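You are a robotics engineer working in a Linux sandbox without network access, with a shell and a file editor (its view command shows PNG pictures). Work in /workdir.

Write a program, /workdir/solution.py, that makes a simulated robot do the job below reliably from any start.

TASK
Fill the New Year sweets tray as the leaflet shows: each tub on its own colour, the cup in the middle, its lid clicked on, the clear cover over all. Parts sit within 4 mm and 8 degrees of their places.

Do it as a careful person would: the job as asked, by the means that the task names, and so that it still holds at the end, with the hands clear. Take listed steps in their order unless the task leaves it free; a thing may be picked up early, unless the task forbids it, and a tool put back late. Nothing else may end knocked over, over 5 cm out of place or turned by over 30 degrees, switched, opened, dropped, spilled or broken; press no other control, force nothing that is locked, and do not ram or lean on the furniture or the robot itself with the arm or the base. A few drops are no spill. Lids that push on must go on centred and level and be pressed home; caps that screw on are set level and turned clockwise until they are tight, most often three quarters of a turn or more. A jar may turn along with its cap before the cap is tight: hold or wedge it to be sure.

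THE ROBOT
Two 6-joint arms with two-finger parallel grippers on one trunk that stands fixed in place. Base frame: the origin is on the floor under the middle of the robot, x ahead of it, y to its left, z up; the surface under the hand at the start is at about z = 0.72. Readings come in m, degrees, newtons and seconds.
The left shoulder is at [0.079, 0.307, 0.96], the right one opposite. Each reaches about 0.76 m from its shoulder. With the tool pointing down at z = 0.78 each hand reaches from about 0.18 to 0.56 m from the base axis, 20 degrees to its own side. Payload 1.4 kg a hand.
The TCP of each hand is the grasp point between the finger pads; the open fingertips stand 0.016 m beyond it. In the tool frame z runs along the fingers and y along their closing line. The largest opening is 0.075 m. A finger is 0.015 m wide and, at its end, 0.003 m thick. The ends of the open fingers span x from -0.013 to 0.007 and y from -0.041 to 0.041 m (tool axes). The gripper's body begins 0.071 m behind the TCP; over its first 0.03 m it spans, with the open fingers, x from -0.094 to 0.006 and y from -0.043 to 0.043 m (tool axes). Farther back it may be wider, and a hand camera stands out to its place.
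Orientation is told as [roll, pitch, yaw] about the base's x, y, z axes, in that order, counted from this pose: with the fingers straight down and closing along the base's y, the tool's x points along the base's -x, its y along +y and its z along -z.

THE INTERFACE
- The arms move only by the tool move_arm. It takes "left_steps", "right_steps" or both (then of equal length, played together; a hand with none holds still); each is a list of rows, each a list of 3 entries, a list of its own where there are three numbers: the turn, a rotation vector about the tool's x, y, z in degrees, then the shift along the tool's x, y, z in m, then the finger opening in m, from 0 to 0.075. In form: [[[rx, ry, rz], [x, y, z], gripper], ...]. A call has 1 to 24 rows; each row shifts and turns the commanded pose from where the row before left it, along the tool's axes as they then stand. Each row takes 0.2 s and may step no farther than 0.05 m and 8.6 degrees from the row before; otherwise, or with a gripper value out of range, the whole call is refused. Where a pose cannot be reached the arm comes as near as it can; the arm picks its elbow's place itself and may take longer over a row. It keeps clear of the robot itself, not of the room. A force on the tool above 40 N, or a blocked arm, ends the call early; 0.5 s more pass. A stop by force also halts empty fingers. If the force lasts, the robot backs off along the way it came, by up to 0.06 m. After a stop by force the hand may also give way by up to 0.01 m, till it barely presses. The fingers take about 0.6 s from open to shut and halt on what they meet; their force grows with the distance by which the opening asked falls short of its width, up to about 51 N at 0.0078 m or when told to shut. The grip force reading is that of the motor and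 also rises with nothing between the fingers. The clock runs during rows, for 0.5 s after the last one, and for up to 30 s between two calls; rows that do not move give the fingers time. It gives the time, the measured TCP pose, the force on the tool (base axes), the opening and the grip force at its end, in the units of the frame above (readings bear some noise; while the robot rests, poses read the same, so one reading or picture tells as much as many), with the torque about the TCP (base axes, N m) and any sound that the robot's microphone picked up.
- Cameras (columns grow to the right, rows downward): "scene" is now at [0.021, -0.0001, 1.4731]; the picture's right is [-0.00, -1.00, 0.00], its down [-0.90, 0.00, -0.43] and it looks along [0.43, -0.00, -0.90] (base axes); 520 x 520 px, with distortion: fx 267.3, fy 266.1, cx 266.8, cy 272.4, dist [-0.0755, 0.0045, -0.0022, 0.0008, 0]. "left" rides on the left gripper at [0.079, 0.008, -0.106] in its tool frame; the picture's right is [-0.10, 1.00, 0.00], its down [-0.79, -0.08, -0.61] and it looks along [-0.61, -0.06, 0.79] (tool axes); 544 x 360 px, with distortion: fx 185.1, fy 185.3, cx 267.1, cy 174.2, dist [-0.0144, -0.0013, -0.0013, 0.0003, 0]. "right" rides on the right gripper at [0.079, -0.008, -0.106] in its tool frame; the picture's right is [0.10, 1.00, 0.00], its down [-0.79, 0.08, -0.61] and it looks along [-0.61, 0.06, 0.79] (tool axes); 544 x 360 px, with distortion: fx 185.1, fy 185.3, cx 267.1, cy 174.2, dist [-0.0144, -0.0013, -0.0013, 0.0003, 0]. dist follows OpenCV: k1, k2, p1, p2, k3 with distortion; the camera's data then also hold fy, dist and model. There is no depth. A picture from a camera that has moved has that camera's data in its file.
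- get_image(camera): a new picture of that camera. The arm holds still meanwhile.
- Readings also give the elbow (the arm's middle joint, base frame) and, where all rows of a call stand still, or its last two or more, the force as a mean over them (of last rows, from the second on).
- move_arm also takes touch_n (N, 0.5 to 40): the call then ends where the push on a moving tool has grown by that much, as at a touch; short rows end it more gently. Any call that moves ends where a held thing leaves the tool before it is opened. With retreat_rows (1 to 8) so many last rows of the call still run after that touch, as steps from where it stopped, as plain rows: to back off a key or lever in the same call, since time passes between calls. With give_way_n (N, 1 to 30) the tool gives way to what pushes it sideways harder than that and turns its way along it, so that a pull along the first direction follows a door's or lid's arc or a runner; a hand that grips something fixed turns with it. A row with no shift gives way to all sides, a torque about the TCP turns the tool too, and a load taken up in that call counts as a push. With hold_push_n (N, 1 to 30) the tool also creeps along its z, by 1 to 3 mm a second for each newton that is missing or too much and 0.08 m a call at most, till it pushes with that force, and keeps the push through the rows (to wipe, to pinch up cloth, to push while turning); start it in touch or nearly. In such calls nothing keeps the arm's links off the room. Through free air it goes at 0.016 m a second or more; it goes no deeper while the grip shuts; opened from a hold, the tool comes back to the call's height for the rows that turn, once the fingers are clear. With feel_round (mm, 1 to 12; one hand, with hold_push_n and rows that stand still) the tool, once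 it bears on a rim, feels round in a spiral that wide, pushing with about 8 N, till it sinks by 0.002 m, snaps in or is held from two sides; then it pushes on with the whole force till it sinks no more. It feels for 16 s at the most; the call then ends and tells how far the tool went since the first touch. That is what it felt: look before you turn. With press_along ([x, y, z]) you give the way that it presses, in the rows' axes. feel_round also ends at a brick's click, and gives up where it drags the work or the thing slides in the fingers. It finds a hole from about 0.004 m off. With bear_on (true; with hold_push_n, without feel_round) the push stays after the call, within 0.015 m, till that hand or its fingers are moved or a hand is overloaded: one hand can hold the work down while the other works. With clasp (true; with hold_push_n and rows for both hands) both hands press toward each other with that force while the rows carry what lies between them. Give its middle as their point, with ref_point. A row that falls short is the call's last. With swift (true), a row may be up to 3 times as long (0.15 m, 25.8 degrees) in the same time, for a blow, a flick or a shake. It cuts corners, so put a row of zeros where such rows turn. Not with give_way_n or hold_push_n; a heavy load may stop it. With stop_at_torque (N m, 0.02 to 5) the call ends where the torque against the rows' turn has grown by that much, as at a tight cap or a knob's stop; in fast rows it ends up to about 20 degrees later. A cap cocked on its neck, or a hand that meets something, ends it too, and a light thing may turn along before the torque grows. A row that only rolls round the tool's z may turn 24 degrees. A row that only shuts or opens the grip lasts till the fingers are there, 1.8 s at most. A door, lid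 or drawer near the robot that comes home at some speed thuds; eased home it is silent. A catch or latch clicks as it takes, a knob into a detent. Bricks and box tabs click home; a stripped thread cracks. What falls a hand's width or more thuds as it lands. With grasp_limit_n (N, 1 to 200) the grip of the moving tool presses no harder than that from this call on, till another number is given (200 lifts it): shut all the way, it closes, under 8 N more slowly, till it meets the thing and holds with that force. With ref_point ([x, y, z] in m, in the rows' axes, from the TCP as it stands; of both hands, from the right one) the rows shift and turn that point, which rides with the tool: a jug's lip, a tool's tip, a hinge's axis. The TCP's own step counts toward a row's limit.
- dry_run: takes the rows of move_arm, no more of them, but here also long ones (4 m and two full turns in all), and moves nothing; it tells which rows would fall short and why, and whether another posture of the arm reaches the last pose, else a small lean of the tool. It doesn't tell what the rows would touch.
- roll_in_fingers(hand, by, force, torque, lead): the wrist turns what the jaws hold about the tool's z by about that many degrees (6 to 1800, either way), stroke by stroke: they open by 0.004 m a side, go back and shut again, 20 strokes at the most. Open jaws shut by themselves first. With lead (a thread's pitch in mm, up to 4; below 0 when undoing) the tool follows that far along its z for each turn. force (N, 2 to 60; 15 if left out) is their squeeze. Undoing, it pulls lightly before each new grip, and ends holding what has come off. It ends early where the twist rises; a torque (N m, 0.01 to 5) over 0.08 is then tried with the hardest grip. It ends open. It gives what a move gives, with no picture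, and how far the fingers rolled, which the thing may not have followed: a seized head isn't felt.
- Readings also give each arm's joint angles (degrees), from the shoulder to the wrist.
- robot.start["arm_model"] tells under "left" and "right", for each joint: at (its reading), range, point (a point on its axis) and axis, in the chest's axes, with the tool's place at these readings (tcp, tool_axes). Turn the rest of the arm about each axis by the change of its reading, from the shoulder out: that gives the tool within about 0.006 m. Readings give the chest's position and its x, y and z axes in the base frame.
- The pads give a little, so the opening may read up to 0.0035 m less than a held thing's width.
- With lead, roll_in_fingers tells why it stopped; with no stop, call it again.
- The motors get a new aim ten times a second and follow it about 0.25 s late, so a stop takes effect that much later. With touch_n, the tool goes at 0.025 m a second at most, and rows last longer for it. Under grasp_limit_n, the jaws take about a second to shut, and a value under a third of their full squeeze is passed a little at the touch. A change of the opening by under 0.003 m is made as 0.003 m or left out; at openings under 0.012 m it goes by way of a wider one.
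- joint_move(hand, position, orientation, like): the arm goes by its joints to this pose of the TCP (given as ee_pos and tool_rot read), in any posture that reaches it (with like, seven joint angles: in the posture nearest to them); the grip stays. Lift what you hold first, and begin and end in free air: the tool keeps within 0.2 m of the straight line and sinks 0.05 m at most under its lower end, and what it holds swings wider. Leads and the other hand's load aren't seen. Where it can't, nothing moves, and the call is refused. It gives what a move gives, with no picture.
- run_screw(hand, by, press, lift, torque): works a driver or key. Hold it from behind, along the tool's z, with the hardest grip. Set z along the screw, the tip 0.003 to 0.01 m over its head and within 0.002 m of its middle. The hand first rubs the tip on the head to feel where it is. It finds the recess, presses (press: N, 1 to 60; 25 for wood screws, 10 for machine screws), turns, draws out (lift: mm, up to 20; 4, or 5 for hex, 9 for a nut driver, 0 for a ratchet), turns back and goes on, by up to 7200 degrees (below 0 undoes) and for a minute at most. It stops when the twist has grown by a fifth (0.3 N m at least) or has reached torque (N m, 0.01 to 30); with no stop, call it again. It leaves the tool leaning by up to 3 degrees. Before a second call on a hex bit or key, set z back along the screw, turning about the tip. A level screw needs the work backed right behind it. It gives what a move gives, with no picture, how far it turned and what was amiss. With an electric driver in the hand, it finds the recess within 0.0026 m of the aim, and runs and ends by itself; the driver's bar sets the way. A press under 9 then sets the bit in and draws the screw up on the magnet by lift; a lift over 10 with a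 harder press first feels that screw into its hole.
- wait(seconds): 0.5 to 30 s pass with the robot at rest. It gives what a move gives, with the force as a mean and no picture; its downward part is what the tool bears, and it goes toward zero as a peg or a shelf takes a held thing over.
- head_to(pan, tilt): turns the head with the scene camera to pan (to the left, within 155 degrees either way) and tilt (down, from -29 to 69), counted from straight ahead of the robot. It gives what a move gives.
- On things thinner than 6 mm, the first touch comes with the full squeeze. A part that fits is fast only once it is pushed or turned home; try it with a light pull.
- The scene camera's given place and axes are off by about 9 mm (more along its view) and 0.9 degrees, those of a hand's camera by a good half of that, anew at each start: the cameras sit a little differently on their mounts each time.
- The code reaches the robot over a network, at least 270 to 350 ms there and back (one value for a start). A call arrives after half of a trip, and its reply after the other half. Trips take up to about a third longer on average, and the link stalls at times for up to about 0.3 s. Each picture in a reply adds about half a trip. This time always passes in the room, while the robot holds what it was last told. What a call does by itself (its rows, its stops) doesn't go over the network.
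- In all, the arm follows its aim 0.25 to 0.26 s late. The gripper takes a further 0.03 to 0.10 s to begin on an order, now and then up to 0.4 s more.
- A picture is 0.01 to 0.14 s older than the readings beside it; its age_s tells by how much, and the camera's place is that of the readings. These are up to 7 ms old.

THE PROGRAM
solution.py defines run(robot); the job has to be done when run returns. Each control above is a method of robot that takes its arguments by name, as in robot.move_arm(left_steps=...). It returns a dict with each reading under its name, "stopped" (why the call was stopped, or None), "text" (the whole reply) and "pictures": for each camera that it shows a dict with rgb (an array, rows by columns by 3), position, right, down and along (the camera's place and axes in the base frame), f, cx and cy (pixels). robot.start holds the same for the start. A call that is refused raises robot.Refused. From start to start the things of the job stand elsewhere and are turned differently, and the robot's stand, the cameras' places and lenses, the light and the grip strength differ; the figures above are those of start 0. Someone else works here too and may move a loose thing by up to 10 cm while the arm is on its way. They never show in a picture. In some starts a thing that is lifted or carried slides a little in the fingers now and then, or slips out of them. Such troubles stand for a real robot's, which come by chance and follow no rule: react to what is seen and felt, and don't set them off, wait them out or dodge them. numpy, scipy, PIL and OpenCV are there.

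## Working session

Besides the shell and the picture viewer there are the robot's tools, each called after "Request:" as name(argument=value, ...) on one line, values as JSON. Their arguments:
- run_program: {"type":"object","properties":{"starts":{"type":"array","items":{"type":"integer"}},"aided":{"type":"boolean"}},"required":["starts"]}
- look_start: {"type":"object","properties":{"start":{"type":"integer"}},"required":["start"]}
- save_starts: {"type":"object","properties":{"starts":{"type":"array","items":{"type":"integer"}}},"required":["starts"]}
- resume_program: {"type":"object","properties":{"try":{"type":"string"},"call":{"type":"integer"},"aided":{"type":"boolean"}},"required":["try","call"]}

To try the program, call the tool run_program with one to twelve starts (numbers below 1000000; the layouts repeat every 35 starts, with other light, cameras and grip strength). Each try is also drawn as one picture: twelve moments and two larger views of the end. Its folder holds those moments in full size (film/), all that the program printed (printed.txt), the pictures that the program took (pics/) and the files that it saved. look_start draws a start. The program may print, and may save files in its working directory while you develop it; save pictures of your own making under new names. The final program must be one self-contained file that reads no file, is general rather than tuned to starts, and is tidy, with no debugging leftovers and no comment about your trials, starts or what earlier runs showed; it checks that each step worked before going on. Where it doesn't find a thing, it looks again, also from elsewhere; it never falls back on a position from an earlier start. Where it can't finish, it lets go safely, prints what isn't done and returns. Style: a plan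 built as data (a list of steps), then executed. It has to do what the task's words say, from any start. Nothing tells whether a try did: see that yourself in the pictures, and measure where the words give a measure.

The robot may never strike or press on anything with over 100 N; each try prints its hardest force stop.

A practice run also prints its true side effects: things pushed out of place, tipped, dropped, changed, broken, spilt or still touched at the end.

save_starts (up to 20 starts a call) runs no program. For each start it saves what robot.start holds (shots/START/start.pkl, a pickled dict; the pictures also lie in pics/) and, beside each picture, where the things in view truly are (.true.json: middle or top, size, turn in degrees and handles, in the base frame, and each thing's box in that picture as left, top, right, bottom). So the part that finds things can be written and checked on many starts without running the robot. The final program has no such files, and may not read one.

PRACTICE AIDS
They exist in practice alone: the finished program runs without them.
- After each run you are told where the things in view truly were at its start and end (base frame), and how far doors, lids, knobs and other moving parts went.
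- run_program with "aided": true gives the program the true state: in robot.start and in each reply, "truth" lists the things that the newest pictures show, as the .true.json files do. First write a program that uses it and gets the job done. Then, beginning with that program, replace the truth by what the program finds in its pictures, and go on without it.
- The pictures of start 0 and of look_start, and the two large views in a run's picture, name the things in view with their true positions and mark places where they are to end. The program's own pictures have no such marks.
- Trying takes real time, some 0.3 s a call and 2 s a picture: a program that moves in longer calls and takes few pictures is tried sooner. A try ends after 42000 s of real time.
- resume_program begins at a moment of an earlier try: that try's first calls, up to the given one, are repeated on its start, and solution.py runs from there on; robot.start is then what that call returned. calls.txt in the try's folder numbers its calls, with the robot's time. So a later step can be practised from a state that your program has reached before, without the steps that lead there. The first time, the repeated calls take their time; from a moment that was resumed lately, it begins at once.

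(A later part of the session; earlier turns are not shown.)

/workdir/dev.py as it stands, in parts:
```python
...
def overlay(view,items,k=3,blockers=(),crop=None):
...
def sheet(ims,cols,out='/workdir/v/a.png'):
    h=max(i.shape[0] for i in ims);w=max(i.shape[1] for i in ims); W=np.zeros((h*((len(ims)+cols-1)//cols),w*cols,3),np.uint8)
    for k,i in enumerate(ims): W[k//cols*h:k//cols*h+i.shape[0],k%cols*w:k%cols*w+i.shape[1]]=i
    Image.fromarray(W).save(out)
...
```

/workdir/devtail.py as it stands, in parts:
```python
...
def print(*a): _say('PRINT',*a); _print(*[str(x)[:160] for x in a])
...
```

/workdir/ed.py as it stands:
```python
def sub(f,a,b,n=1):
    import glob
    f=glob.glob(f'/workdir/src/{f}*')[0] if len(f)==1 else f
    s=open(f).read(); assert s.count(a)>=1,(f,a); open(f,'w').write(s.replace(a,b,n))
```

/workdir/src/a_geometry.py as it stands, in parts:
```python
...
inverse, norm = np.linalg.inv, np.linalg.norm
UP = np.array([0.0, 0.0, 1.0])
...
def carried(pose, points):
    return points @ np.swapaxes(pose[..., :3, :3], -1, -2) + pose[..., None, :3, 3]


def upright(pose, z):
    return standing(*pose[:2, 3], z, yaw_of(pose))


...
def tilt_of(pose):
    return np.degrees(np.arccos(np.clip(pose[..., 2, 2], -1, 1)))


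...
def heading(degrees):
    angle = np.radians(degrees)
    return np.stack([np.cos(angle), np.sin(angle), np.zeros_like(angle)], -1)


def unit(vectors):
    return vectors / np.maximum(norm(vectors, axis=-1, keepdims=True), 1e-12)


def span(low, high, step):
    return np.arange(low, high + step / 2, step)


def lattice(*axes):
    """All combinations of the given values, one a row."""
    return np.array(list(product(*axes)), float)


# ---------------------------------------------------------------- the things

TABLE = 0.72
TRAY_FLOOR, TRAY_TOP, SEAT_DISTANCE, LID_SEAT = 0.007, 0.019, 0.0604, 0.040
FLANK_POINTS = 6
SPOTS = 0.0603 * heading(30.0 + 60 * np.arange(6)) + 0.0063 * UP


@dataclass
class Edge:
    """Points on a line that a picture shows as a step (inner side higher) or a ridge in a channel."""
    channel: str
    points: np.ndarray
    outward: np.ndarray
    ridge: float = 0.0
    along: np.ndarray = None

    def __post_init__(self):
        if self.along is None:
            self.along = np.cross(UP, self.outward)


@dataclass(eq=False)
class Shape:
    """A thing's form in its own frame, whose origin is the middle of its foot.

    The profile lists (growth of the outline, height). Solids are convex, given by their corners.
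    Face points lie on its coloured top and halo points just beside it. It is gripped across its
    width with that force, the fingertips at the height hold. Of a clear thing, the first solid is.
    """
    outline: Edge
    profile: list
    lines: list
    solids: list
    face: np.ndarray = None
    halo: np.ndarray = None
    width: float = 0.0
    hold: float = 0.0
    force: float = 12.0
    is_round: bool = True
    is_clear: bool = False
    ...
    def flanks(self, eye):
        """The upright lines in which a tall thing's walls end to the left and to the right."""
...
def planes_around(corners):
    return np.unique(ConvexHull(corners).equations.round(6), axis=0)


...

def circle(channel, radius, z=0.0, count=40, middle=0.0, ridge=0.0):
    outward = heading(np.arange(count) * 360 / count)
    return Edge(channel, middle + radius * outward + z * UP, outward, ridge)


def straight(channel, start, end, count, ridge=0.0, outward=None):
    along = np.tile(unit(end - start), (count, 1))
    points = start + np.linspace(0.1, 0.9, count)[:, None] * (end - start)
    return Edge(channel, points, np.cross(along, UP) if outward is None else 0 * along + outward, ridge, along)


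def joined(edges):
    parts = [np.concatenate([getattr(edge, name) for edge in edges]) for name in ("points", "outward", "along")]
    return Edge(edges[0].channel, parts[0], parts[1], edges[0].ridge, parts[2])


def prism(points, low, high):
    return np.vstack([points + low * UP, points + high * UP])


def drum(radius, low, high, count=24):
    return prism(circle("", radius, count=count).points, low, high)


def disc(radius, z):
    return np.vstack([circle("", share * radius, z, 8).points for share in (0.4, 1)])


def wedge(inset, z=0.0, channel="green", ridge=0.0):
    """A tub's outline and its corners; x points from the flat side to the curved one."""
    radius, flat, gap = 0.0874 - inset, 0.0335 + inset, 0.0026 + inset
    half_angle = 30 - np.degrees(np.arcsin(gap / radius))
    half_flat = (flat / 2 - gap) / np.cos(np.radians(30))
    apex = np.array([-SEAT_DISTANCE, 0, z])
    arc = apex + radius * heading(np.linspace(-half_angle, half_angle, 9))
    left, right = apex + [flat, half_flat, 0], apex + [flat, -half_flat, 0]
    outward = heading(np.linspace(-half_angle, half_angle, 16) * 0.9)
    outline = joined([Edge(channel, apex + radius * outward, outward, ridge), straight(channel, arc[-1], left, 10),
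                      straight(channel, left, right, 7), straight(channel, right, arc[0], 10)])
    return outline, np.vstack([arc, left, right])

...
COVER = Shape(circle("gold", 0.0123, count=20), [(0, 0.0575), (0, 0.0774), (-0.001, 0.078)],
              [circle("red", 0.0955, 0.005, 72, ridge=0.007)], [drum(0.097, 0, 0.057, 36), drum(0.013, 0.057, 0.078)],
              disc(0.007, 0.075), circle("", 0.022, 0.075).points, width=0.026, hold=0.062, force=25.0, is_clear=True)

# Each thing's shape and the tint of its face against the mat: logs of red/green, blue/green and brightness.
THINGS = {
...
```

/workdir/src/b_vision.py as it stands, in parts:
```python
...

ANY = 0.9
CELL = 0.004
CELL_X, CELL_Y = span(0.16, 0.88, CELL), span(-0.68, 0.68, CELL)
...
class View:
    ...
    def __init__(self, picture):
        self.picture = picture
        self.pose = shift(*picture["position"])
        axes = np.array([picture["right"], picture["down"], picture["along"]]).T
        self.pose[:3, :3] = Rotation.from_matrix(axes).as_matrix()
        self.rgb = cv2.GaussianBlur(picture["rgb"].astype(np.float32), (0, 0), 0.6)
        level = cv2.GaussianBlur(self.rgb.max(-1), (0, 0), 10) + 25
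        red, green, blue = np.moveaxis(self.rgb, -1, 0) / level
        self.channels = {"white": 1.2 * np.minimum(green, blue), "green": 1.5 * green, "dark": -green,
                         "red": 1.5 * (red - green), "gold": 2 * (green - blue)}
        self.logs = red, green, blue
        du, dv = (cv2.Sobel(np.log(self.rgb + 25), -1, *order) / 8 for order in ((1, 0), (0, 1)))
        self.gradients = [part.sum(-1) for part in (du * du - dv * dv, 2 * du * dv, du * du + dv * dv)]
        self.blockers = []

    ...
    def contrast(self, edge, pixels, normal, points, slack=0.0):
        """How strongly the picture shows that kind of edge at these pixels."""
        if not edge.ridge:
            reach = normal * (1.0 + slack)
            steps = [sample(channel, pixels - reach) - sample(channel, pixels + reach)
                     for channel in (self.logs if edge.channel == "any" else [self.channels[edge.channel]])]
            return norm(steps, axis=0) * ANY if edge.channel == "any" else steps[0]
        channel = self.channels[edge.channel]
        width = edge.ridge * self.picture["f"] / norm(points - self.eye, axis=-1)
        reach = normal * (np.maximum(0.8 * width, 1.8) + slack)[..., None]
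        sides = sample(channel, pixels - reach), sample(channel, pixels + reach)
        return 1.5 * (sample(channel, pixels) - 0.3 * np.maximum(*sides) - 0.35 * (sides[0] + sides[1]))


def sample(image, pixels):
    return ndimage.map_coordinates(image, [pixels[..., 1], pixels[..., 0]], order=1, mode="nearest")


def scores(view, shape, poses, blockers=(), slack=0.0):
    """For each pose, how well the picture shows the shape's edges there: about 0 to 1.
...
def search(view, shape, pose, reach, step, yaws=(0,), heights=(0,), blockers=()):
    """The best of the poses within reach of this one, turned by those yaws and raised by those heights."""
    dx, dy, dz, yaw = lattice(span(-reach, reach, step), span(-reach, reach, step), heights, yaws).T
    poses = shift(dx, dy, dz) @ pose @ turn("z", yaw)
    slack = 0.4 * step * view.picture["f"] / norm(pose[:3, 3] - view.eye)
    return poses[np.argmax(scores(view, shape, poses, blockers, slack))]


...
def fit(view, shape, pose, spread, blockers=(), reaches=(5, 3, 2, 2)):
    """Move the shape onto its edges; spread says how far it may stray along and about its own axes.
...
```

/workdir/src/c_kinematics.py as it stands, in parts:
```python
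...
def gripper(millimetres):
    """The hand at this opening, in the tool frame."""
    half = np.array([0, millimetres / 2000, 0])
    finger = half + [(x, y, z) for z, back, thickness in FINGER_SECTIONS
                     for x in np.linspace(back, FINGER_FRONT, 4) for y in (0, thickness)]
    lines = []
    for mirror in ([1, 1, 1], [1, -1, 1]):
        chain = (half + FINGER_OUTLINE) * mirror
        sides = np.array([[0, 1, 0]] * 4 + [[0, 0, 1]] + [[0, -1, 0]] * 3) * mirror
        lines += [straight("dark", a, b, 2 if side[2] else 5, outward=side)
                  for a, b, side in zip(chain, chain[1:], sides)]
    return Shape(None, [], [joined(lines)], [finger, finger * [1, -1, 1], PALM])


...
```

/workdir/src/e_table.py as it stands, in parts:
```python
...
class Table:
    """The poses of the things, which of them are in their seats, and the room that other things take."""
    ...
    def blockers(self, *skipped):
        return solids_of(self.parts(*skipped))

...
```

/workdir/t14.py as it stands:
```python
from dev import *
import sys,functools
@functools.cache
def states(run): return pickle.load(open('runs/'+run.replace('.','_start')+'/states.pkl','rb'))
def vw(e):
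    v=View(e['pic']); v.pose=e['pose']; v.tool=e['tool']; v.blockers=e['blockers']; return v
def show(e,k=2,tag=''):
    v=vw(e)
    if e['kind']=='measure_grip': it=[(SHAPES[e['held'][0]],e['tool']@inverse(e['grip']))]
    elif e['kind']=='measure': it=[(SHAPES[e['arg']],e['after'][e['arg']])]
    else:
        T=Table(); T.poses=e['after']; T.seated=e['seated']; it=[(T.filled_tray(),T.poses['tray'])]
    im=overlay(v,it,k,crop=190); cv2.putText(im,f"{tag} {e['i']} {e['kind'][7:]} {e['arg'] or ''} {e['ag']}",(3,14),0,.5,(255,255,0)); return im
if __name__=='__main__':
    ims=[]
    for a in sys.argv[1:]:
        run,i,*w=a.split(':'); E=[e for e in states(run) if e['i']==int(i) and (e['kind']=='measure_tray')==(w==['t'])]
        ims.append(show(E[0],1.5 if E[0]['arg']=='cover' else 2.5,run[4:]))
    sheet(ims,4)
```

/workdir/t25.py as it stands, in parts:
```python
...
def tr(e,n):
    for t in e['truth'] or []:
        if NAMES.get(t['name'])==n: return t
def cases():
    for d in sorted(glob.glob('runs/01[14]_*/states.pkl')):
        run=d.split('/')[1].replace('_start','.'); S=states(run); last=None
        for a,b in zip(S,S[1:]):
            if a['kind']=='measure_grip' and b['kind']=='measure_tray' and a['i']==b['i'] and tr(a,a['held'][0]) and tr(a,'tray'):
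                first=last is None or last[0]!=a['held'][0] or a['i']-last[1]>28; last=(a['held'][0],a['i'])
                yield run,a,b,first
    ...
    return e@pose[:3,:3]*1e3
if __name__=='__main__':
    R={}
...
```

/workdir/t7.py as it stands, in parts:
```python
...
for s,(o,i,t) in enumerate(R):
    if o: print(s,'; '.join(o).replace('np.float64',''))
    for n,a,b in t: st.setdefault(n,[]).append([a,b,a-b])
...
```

View /workdir/v/a.png

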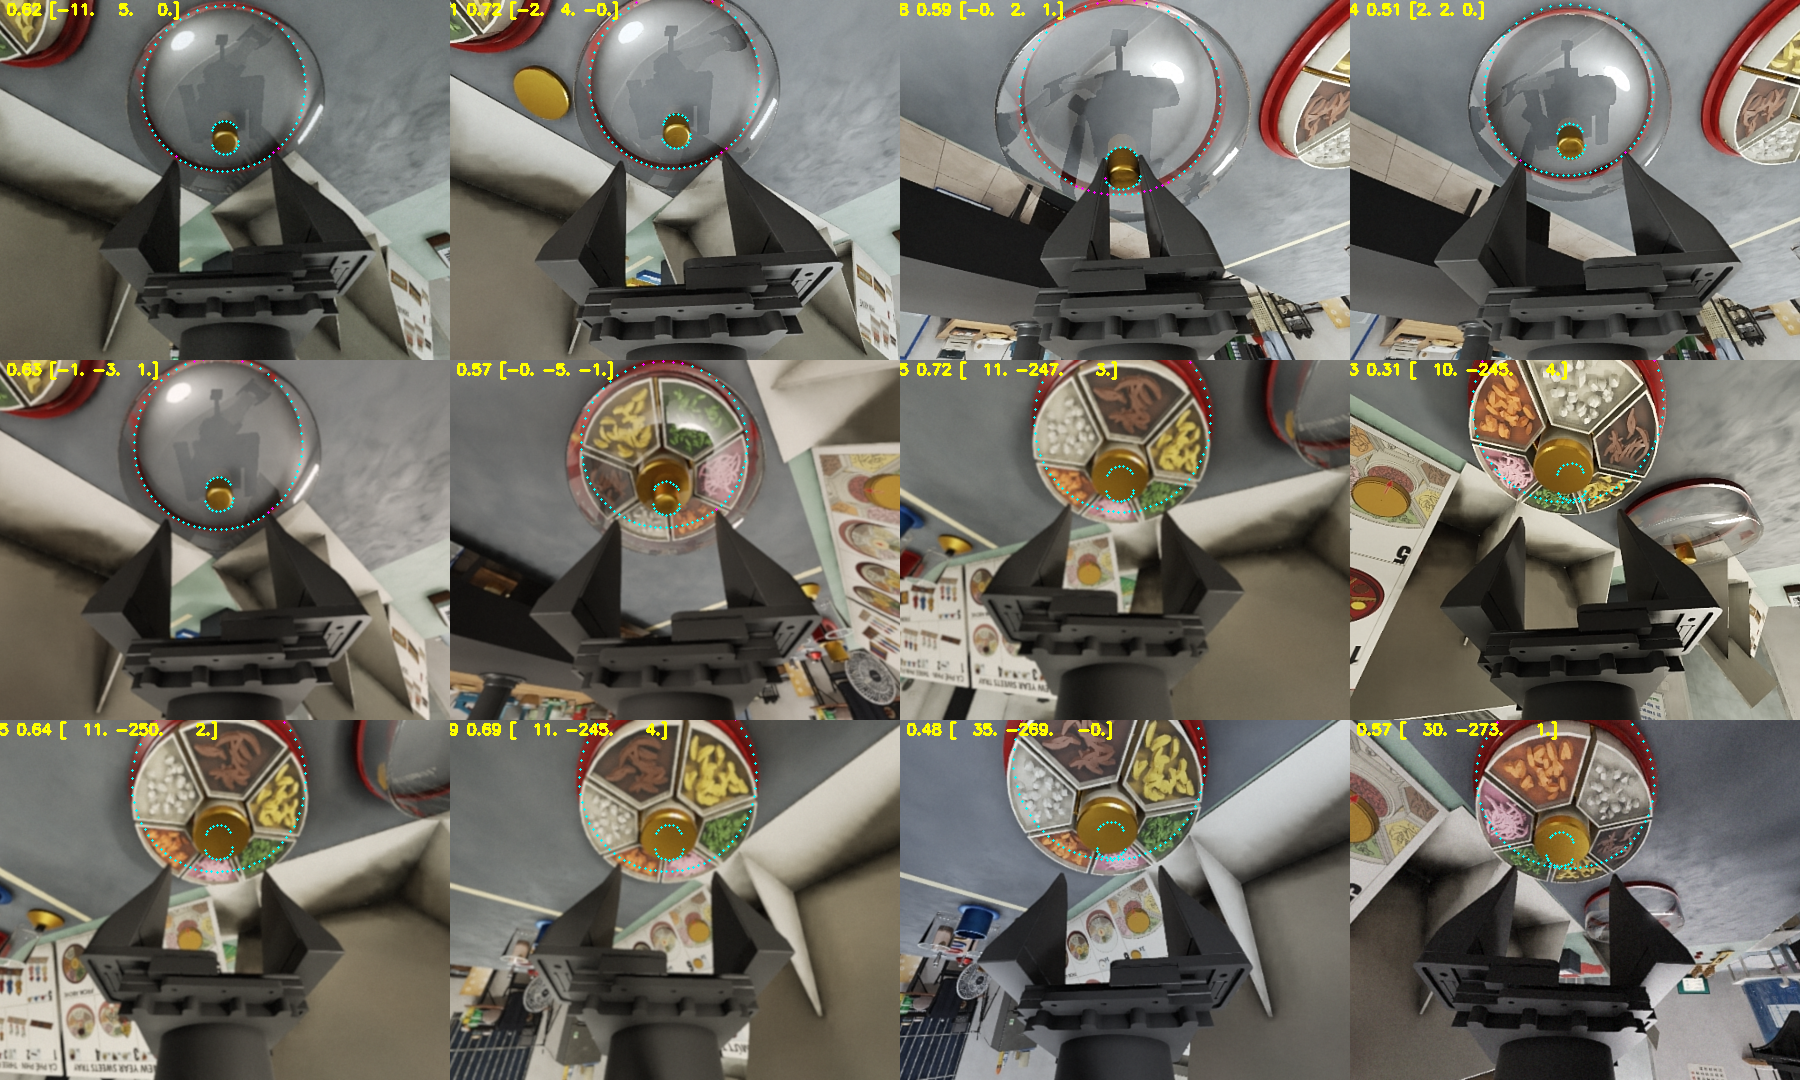

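```bash
cd /workdir && cat > t36.py <<'EOF'
from t25 import *
import sys
ims=[]
for a in sys.argv[1:]:
    run,i=a.split(':'); e=[e for e in states(run) if e['i']==int(i) and e['kind']!='measure_tray'][0]
    P=e['after']['cover'] if e['kind']=='measure' else e['tool']@inverse(e['grip'])
    ims.append(overlay(vw(e),[(COVER,P)],3)[:660,370:1270])
sheet(ims,2)
EOF
grep -h "measure cover\|discover cover" runs/014_start{3,23,6,7}/log.txt runs/011_start1/log.txt | cut -c1-90 | awk 'NR%2==1' | head -40; python t36.py 014.3:520 014.3:534 011.1:622 014.23:574
```

```text
[66]  discover cover err [4.1, -3.6, -0.1] yaw 0.0 tilt 0.1/0 true [0.464, 0.328, 0.759] -
[534]  measure cover True 0.57 err [-0.5, -4.7, -1.3] yaw 0.0 tilt 2.7/0 true [0.471, 0.09
[541]  measure cover True 0.72 err [-2.3, 3.7, -0.0] yaw 0.0 tilt 1.3/0 true [0.51, 0.17, 
[63]  discover cover err [3.8, -9.5, 0.0] yaw 0.0 tilt 0.2/0 true [0.46, 0.22, 0.759] -90.
[989]  discover cover err [19.6, -250.5, -0.2] yaw 0.0 tilt 0.1/0 true [0.46, 0.22, 0.759]
[1015]  measure cover True 0.72 err [10.6, -247.1, 3.1] yaw 0.0 tilt 3.6/0 true [0.46, 0.2
[1055]  measure cover True 0.68 err [9.8, -244.8, 4.3] yaw 0.0 tilt 5.9/0 true [0.46, 0.22
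[1077]  discover cover None
[1086]  measure cover True 0.59 err [14.7, -246.7, -2.6] yaw 0.0 tilt 1.2/0 true [0.46, 0.
[1115]  measure cover True 0.64 err [10.6, -249.7, 1.7] yaw 0.0 tilt 2.3/0 true [0.46, 0.2
[1152]  measure cover True 0.68 err [11.2, -245.6, 2.7] yaw 0.0 tilt 3.3/0 true [0.46, 0.2
[1192]  measure cover False 0.38 err [11.3, -244.7, 3.7] yaw 0.0 tilt 4.9/0 true [0.46, 0.
[692]  measure cover False 0.46 err [2.6, -3.3, -0.1] yaw 0.0 tilt 0.1/0 true [0.461, 0.27
[702]  measure cover False 0.48 err [34.9, -269.4, -0.1] yaw 0.0 tilt 0.1/0 true [0.461, 0
[713]  measure cover False 0.54 err [20.0, -283.5, 0.2] yaw 0.0 tilt 0.1/0 true [0.461, 0.
[722]  discover cover err [29.1, -272.2, -0.1] yaw 0.0 tilt 0.1/0 true [0.461, 0.278, 0.75
[731]  discover cover err [20.3, -283.7, 0.2] yaw 0.0 tilt 0.1/0 true [0.461, 0.278, 0.759
[757]  measure cover False 0.55 err [30.2, -273.5, 1.4] yaw 0.0 tilt 2.8/0 true [0.461, 0.
[766]  measure cover True 0.6 err [30.1, -273.3, 0.9] yaw 0.0 tilt 3.1/0 true [0.461, 0.27
[794]  discover cover err [18.6, -282.7, 0.2] yaw 0.0 tilt 0.1/0 true [0.461, 0.278, 0.759
[819]  measure cover False 0.5 err [30.4, -273.5, 0.7] yaw 0.0 tilt 2.7/0 true [0.461, 0.2
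[829]  discover cover err [5.1, -274.8, 0.3] yaw 0.0 tilt 0.1/0 true [0.461, 0.278, 0.759]
[836]  discover cover None
[845]  measure cover False 0.36 err [26.2, -269.7, -0.1] yaw 0.0 tilt 0.1/0 true [0.461, 0
[607]  measure cover True 0.62 err [-10.6, 5.1, 0.0] yaw 0.0 tilt 1.3/0 true [0.441, 0.328
```

View /workdir/v/a.png

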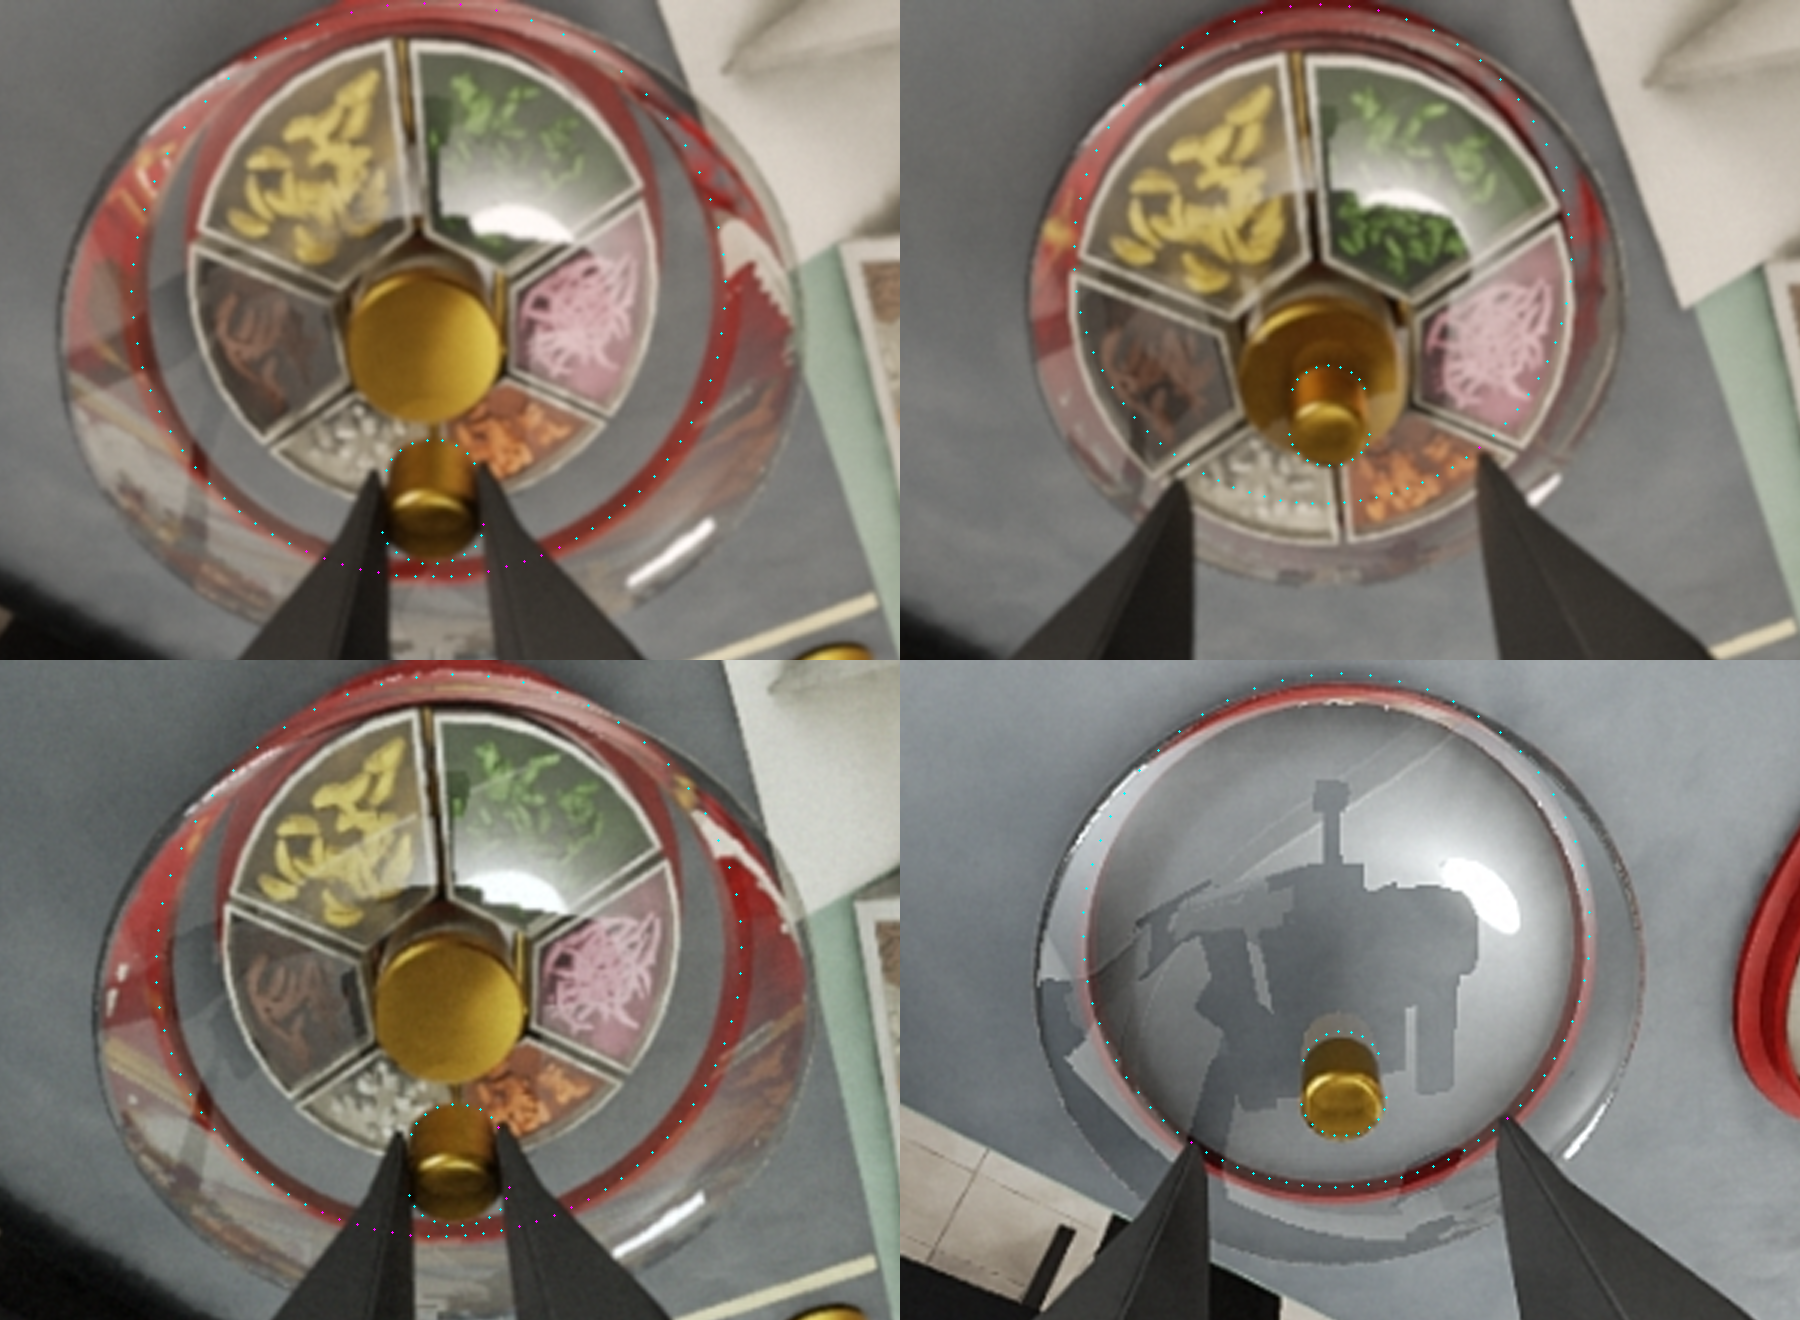

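```bash
cd /workdir && python - <<'EOF'
s=open('src/a_geometry.py').read()
a=s.index('# ---------------------------------------------------------------- the things'); b=s.index('@dataclass\nclass Assembly')
s=s[:a]+'''# ---------------------------------------------------------------- the things

TABLE = 0.72
TRAY_FLOOR, TRAY_TOP, SEAT_DISTANCE, LID_SEAT = 0.0067, 0.019, 0.0602, 0.040
SPOTS = 0.0602 * heading(30.0 + 60 * np.arange(6)) + 0.0064 * UP


@dataclass
class Edge:
    """Points on a line that a picture shows as a step (inner side higher) or a ridge in a channel."""
    channel: str
    points: np.ndarray
    outward: np.ndarray
    ridge: float = 0.0
    along: np.ndarray = None

    def __post_init__(self):
        if self.along is None:
            self.along = np.cross(UP, self.outward)

    def edges(self, eye):
        return [self]


@dataclass
class Wall:
    """A wall on a foot line; its profile lists (growth, height). A tall one has corners for its flanks."""
    foot: Edge
    profile: list
    corners: np.ndarray = None

    def edges(self, eye):
        """Its silhouette as seen from eye, which is given in the thing's frame."""
        foot, steps, eye = self.foot, np.array(self.profile), eye[..., None, :]
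        sight = eye - foot.points - UP * steps[:, 1].mean()
        slope = -(sight * foot.outward).sum(-1) / np.maximum(sight[..., 2], 0.005)
        grow, z = np.moveaxis(steps[np.argmax(steps[:, 0] + slope[..., None] * steps[:, 1], -1)], -1, 0)
        yield Edge(foot.channel, foot.points + grow[..., None] * foot.outward + z[..., None] * UP, foot.outward)
        if self.corners is not None:
            bearing = (unit((self.corners - eye) * [1, 1, 0]) * np.cross(eye, UP)).sum(-1)
            ends = self.corners[np.stack([bearing.argmin(-1), bearing.argmax(-1)], -1).repeat(6, -1)]
            heights = np.tile(np.linspace(steps[0, 1] + 0.003, steps[-1, 1] - 0.003, 6), 2)
            yield Edge("any", ends + heights[:, None] * UP, unit(ends), along=UP + 0 * ends)


@dataclass(eq=False)
class Shape:
    """A thing's form in its own frame, whose origin is the middle of its foot.

    Features are edges and walls. Solids are convex, given by their corners; of a clear thing, the
    first one is the clear part. Face points lie on its coloured top and halo points just beside it.
    It is gripped across its width with that force, the fingertips at the height hold.
    """
    features: list
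    solids: list
    face: np.ndarray = None
    halo: np.ndarray = None
    width: float = 0.0
    hold: float = 0.0
    force: float = 12.0
    is_round: bool = True
    is_clear: bool = False

    @cached_property
    def planes(self):
        return [planes_around(corners) for corners in self.solids]

    @cached_property
    def corners(self):
        return np.vstack(self.solids)

    @property
    def height(self):
        return self.corners[:, 2].max()

    @property
    def radius(self):
        return norm(self.corners[:, :2], axis=1).max()

    def edges(self, eye):
        return [edge for feature in self.features for edge in feature.edges(eye)]


'''+s[b:]
a=s.index('def circle('); b=s.index('# Each thing\'s shape')
s=s[:a]+'''def circle(channel, radius, z=0.0, count=40, middle=0.0, ridge=0.0):
    outward = heading(np.arange(count) * 360 / count)
    return Edge(channel, middle + radius * outward + z * UP, outward, ridge)


def ring(radius, z=0.0, count=40):
    return circle("", radius, z, count).points


def straight(channel, start, end, count, ridge=0.0, outward=None):
    along = np.tile(unit(end - start), (count, 1))
    points = start + np.linspace(0.1, 0.9, count)[:, None] * (end - start)
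    return Edge(channel, points, np.cross(along, UP) if outward is None else 0 * along + outward, ridge, along)


def joined(edges):
    parts = [np.concatenate([getattr(edge, name) for edge in edges]) for name in ("points", "outward", "along")]
    return Edge(edges[0].channel, parts[0], parts[1], edges[0].ridge, parts[2])


def facing_in(edge):
    return replace(edge, outward=-edge.outward)


def prism(points, low, high):
    return np.vstack([points + low * UP, points + high * UP])


def disc(radius, z):
    return np.vstack([ring(share * radius, z, 8) for share in (0.4, 1)])


def wedge_corners(inset, z=0.0):
    """The corners of a tub, first along its curved side; x points from the flat side to that one."""
    radius, flat, gap = 0.0874 - inset, 0.0335 + inset, 0.0026 + inset
    half_angle = 30 - np.degrees(np.arcsin(gap / radius))
    half_flat = (flat / 2 - gap) / np.cos(np.radians(30))
    arc = radius * heading(np.linspace(-half_angle, half_angle, 9))
    return np.vstack([arc, [flat, half_flat, 0], [flat, -half_flat, 0]]) + [-(0.0874 + 0.0335) / 2, 0, z]


def wedge(channel, inset, z=0.0, ridge=0.0):
    corners = wedge_corners(inset, z)
    return joined([straight(channel, start, end, count, ridge)
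                   for start, end, count in zip(corners, np.roll(corners, -1, 0), [2] * 8 + [10, 7, 10])])


def tray_lines():
    corners = heading(np.arange(7) * 60.0)
    top = 0.018 * UP
    ribs = [straight("gold", top + 0.0352 * a, top + end, count, ridge=0.003)
            for a, b in zip(corners, corners[1:]) for end, count in ((0.0352 * b, 6), (0.089 * a, 9))]
    return [joined(ribs), joined([circle("green", 0.0164, count=12, middle=spot) for spot in SPOTS])]


TRAY = Shape([Wall(circle("red", 0.0998, count=72), [(0, 0.005), (0, 0.0058), (-0.009, 0.0182)]), *tray_lines()],
             [prism(ring(0.0995), 0, TRAY_FLOOR), prism(ring(0.0925), 0, TRAY_TOP)],
             ring(0.094, 0.009), ring(0.11, 0.012))
TUB = Shape([Wall(wedge("green", 0), [(-0.002, 0), (0, 0.0028), (0.0004, 0.0342)], wedge_corners(0)),
             wedge("white", 0.0008, 0.034, ridge=0.002), facing_in(wedge("white", 0.0018, 0.034))],
            [prism(wedge_corners(0), 0, 0.034)], np.vstack([wedge_corners(0.009, 0.034), disc(0.01, 0.034)]),
            wedge("", -0.003, 0.034).points, width=0.054, hold=0.019, is_round=False)
CUP = Shape([Wall(circle("green", 0.028), [(0, 0.0035), (0, 0.04), (-0.0025, 0.0466)], ring(0.028)),
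             circle("white", 0.0246, 0.0463, ridge=0.002)],
            [prism(ring(0.028, count=24), 0, 0.046)], disc(0.017, 0.046), ring(0.029, 0.046), width=0.056, hold=0.033)
LID = Shape([Wall(circle("gold", 0.0284), [(-0.0005, 0.0005), (0, 0.0088), (-0.0015, 0.0103)])],
            [prism(ring(0.0285, count=24), 0, 0.011)], disc(0.023, 0.011), ring(0.036, 0.011), width=0.057, hold=0.002)
COVER = Shape([Wall(circle("gold", 0.0123, count=24), [(0, 0.0575), (0, 0.0774), (-0.001, 0.078)]),
               Wall(facing_in(circle("red", 0.094)), [(0, 0), (0, 0.009)]),
               Wall(circle("any", 0.096), [(0, 0), (0, 0.042), (-0.003, 0.048), (-0.01, 0.052)])],
              [prism(ring(0.097), 0, 0.057), prism(ring(0.013, count=24), 0.057, 0.078)],
              disc(0.007, 0.075), ring(0.022, 0.075), width=0.026, hold=0.062, force=25.0, is_clear=True)

'''+s[b:]
open('src/a_geometry.py','w').write(s)
from ed import sub
sub('c','Shape(None, [], [joined(lines)],','Shape([joined(lines)],')
sub('b','''        if not edge.ridge:
            reach = normal * (1.0 + slack)
            steps = [sample(channel, pixels - reach) - sample(channel, pixels + reach)
                     for channel in (self.logs if edge.channel == "any" else [self.channels[edge.channel]])]
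            return norm(steps, axis=0) * ANY if edge.channel == "any" else steps[0]
        channel = self.channels[edge.channel]
''','''        reach = normal * (1.0 + slack)
        if edge.channel == "any":
            return norm([sample(part, pixels - reach) - sample(part, pixels + reach) for part in self.colours], axis=0)
        channel = self.channels[edge.channel]
        if not edge.ridge:
            return sample(channel, pixels - reach) - sample(channel, pixels + reach)
''')
sub('b','        self.logs = red, green, blue\n',''); sub('b','ANY = 0.9\n','')
sub('b','red, green, blue = np.moveaxis(self.rgb, -1, 0) / level','red, green, blue = self.colours = np.moveaxis(self.rgb, -1, 0) / level')
EOF
cat > t37.py <<'EOF'
from t25 import *
import sys
from scipy.optimize import minimize
def covers():
  for d in sorted(glob.glob('runs/01[14]_*/states.pkl')):
    run=d.split('/')[1].replace('_start','.')
    for e in states(run):
        if (e['kind']=='measure' and e['arg']=='cover') or (e['kind']=='measure_grip' and e['held'][0]=='cover'):
            t=tr(e,'cover'); P=e['after']['cover'] if e['kind']=='measure' else e['tool']@inverse(e['grip'])
            if t is None or norm(P[:2,3]-t['centre'][:2])>.03: continue
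            yield run,e,P,t
if __name__=='__main__':
  ims=[]
  for run,e,P,t in covers():
    v=vw(e); bl=[]
    if t['centre'][2]==.766: T=Table(); T.poses=e['after']; bl=T.blockers('cover','tray','lid','cup')
    Q,ag=fit(v,COVER,search(v,COVER,upright(P,t['centre'][2]-.039),.012,.002,blockers=bl),(.005,.005,.002,1,1,.1),bl)
    print(run,e['i'],e['kind'],round(ag,2),scores(v,COVER,Q[None],bl).round(2),((carried(Q,np.array([[0,0,.039]]))[0]-t['centre'])*1e3).round(1),tilt_of(Q).round(1),t['centre'][2],t['tilt'])
    if f"{run}:{e['i']}" in sys.argv: ims.append(overlay(v,[(COVER,Q)],3,bl)[:660,370:1270])
  sheet(ims,2)
EOF
python t37.py 014.3:520 014.3:534 014.23:541 014.23:574
```

```text
011.1 607 measure 0.63 [0.65] [-10.8   5.2  -1.5] 1.3 0.759 0
011.1 622 measure_grip 0.69 [0.65] [-5.9  4.5 -1. ] 0.8 0.831 1
011.1 639 measure 0.51 [0.6] [-5.8  2.5 -0.6] 0.8 0.766 0
014.23 541 measure 0.7 [0.7] [-2.7  3.7 -2.3] 0.7 0.759 0
014.23 558 measure_grip 0.62 [0.67] [-1.5  0.1 -2.1] 0.7 0.789 2
014.23 574 measure 0.63 [0.7] [-0.6  0.2 -1.9] 0.7 0.759 0
014.3 502 measure 0.5 [0.66] [-0.3 -3.4 -0.6] 1.3 0.759 0
014.3 520 measure_grip 0.53 [0.58] [-1.3 -5.3  0.1] 0.7 0.829 1
014.3 534 measure 0.5 [0.56] [-0.9 -5.3  1. ] 1.9 0.766 0
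014.6 986 measure 0.6 [0.6] [-4.  -9.7 -1.1] 0.8 0.759 0
014.7 692 measure 0.68 [0.66] [-2.7 -2.8 -2.1] 1.1 0.759 0
014.8 479 measure 0.61 [0.61] [-4.1 -4.3 -0.2] 0.6 0.759 0
```

View /workdir/v/a.png

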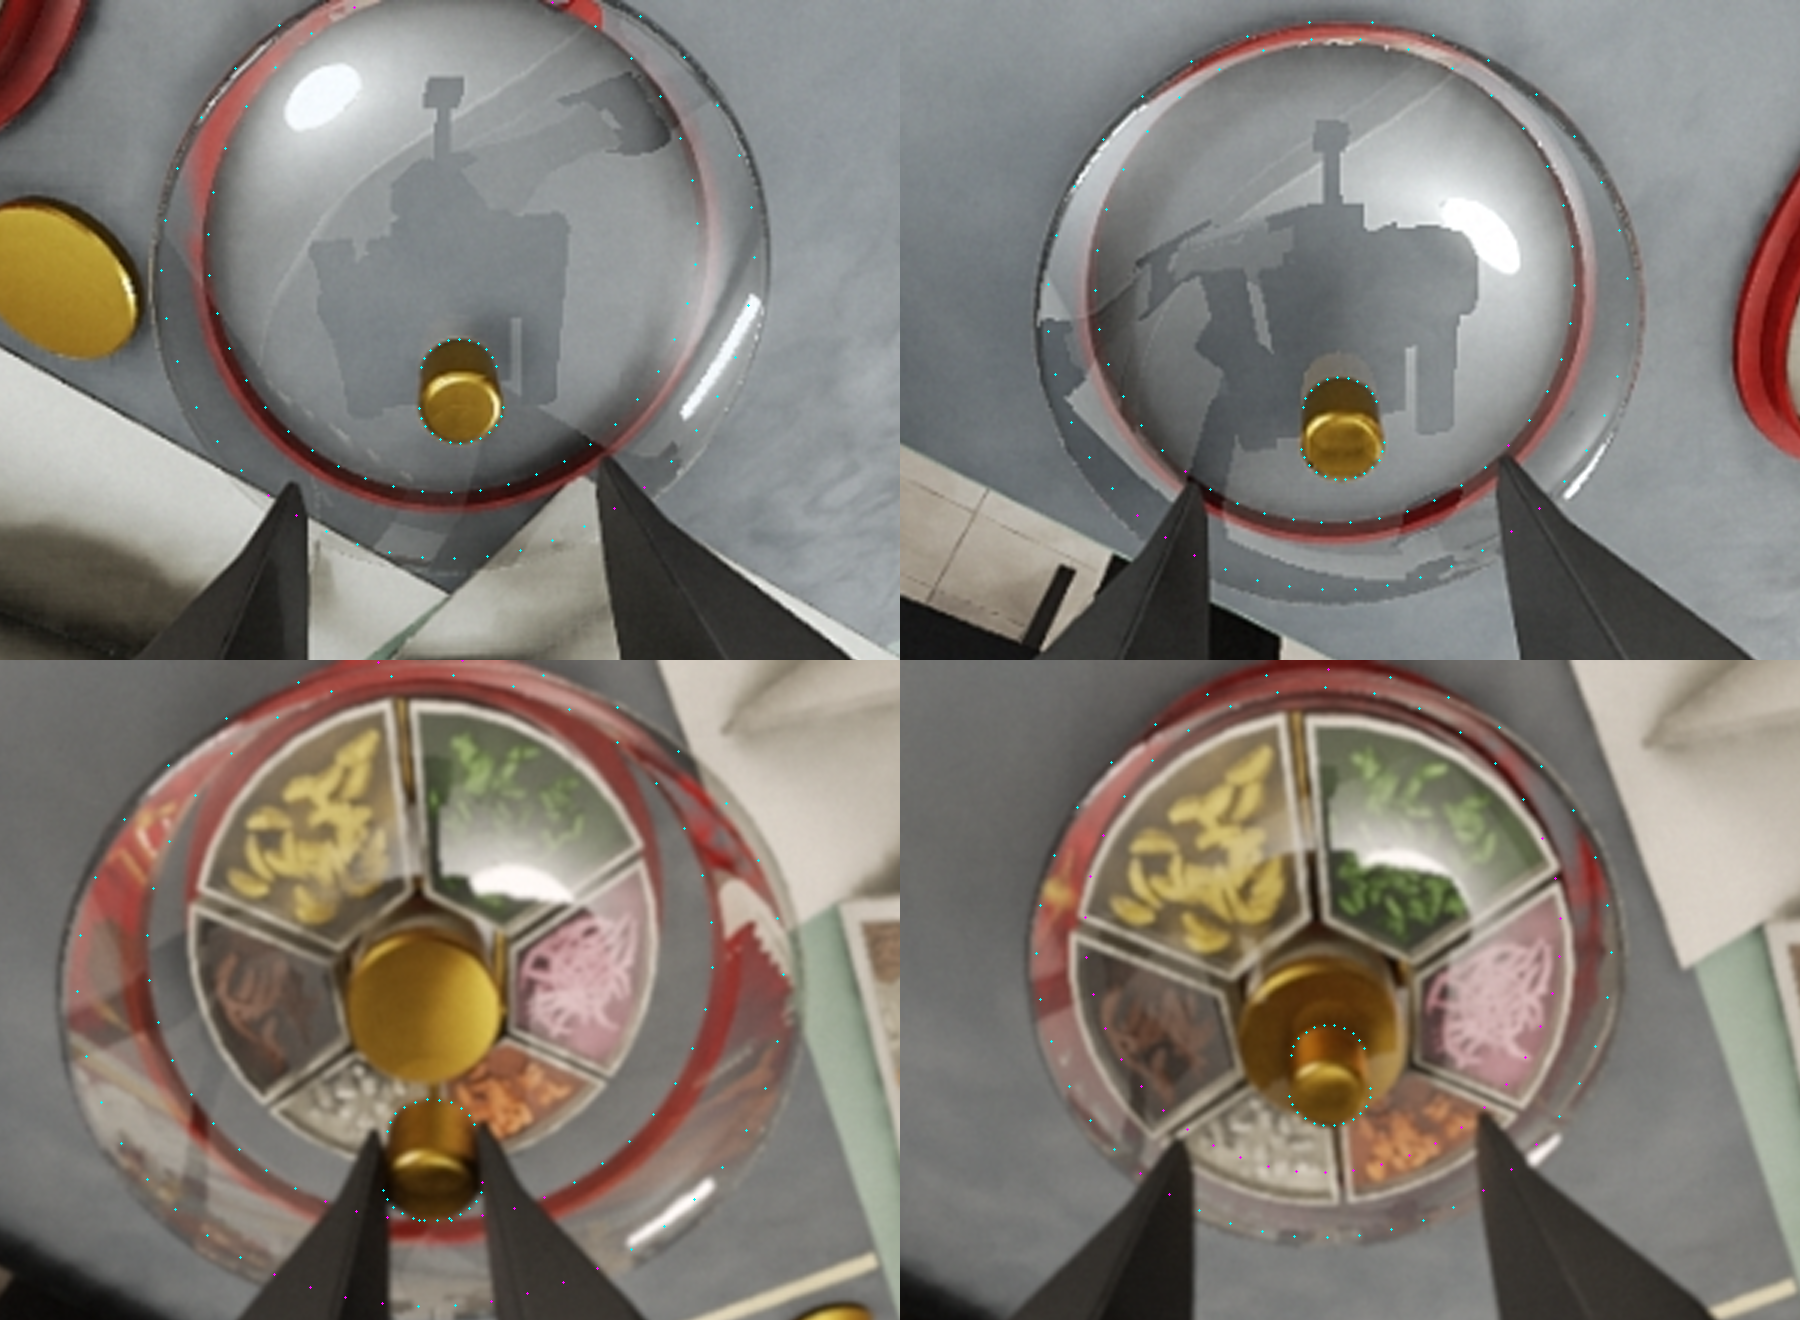

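```bash
cd /workdir && cat > t38.py <<'EOF'
from t37 import *
C=[]
for run,e,P,t in covers():
    v=vw(e); bl=[]
    if t['centre'][2]==.766: T=Table(); T.poses=e['after']; bl=T.blockers('cover','tray','lid','cup')
    C.append((v,bl,upright(P,t['centre'][2]-.039)))
knob=lambda r=.0123,a=.0575,b=.0774:Wall(circle('gold',r,count=24),[(0,a),(0,b),(-.001,b+.0006)])
band=lambda r=.094:Wall(facing_in(circle('red',r)),[(0,0),(0,.009)])
def fits(F): sh=Shape(F,[]); return [fit(v,sh,search(v,sh,P,.008,.002,blockers=bl),(.005,.005,.0005,1,1,.1),bl)[0] for v,bl,P in C]
sc=lambda F,Q:np.mean([scores(v,Shape(F,[]),q[None],bl)[0] for (v,bl,_),q in zip(C,Q)])
best=max(((sc([knob(),band(r)],Q:=fits([knob(),band(r)])),r) for r in span(.092,.095,.0005))); print(best); r=best[1]; Q=fits([knob(),band(r)])
print(sorted(((round(sc([knob(a,b,c)],Q),3),a.round(4),b.round(4),c.round(4)) for a,b,c in lattice(span(.0117,.0129,.0003),span(.056,.06,.001),span(.075,.079,.001))))[-3:])
for ch in ('any','dark'):
  R=sorted((round(sc([Wall(circle(ch,a),[(0,0),(0,b)])],Q),3),a.round(4),b.round(4)) for a,b in lattice(span(.092,.098,.001),span(.042,.056,.001)))[-5:]; print(ch,np.array(R).tolist())
EOF
OMP_NUM_THREADS=1 python t38.py | sed 's/np.float64//g'
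```

```text
((0.7069804944571993), (0.0935))
[((0.794), (0.0123), (0.058), (0.076)), ((0.795), (0.0117), (0.056), (0.077)), ((0.799), (0.0117), (0.057), (0.077))]
any [[0.643, 0.095, 0.053], [0.65, 0.093, 0.056], [0.65, 0.095, 0.054], [0.651, 0.094, 0.056], [0.656, 0.094, 0.055]]
dark [[0.46, 0.094, 0.056], [0.46, 0.095, 0.055], [0.463, 0.094, 0.055], [0.48, 0.095, 0.053], [0.487, 0.095, 0.054]]
```

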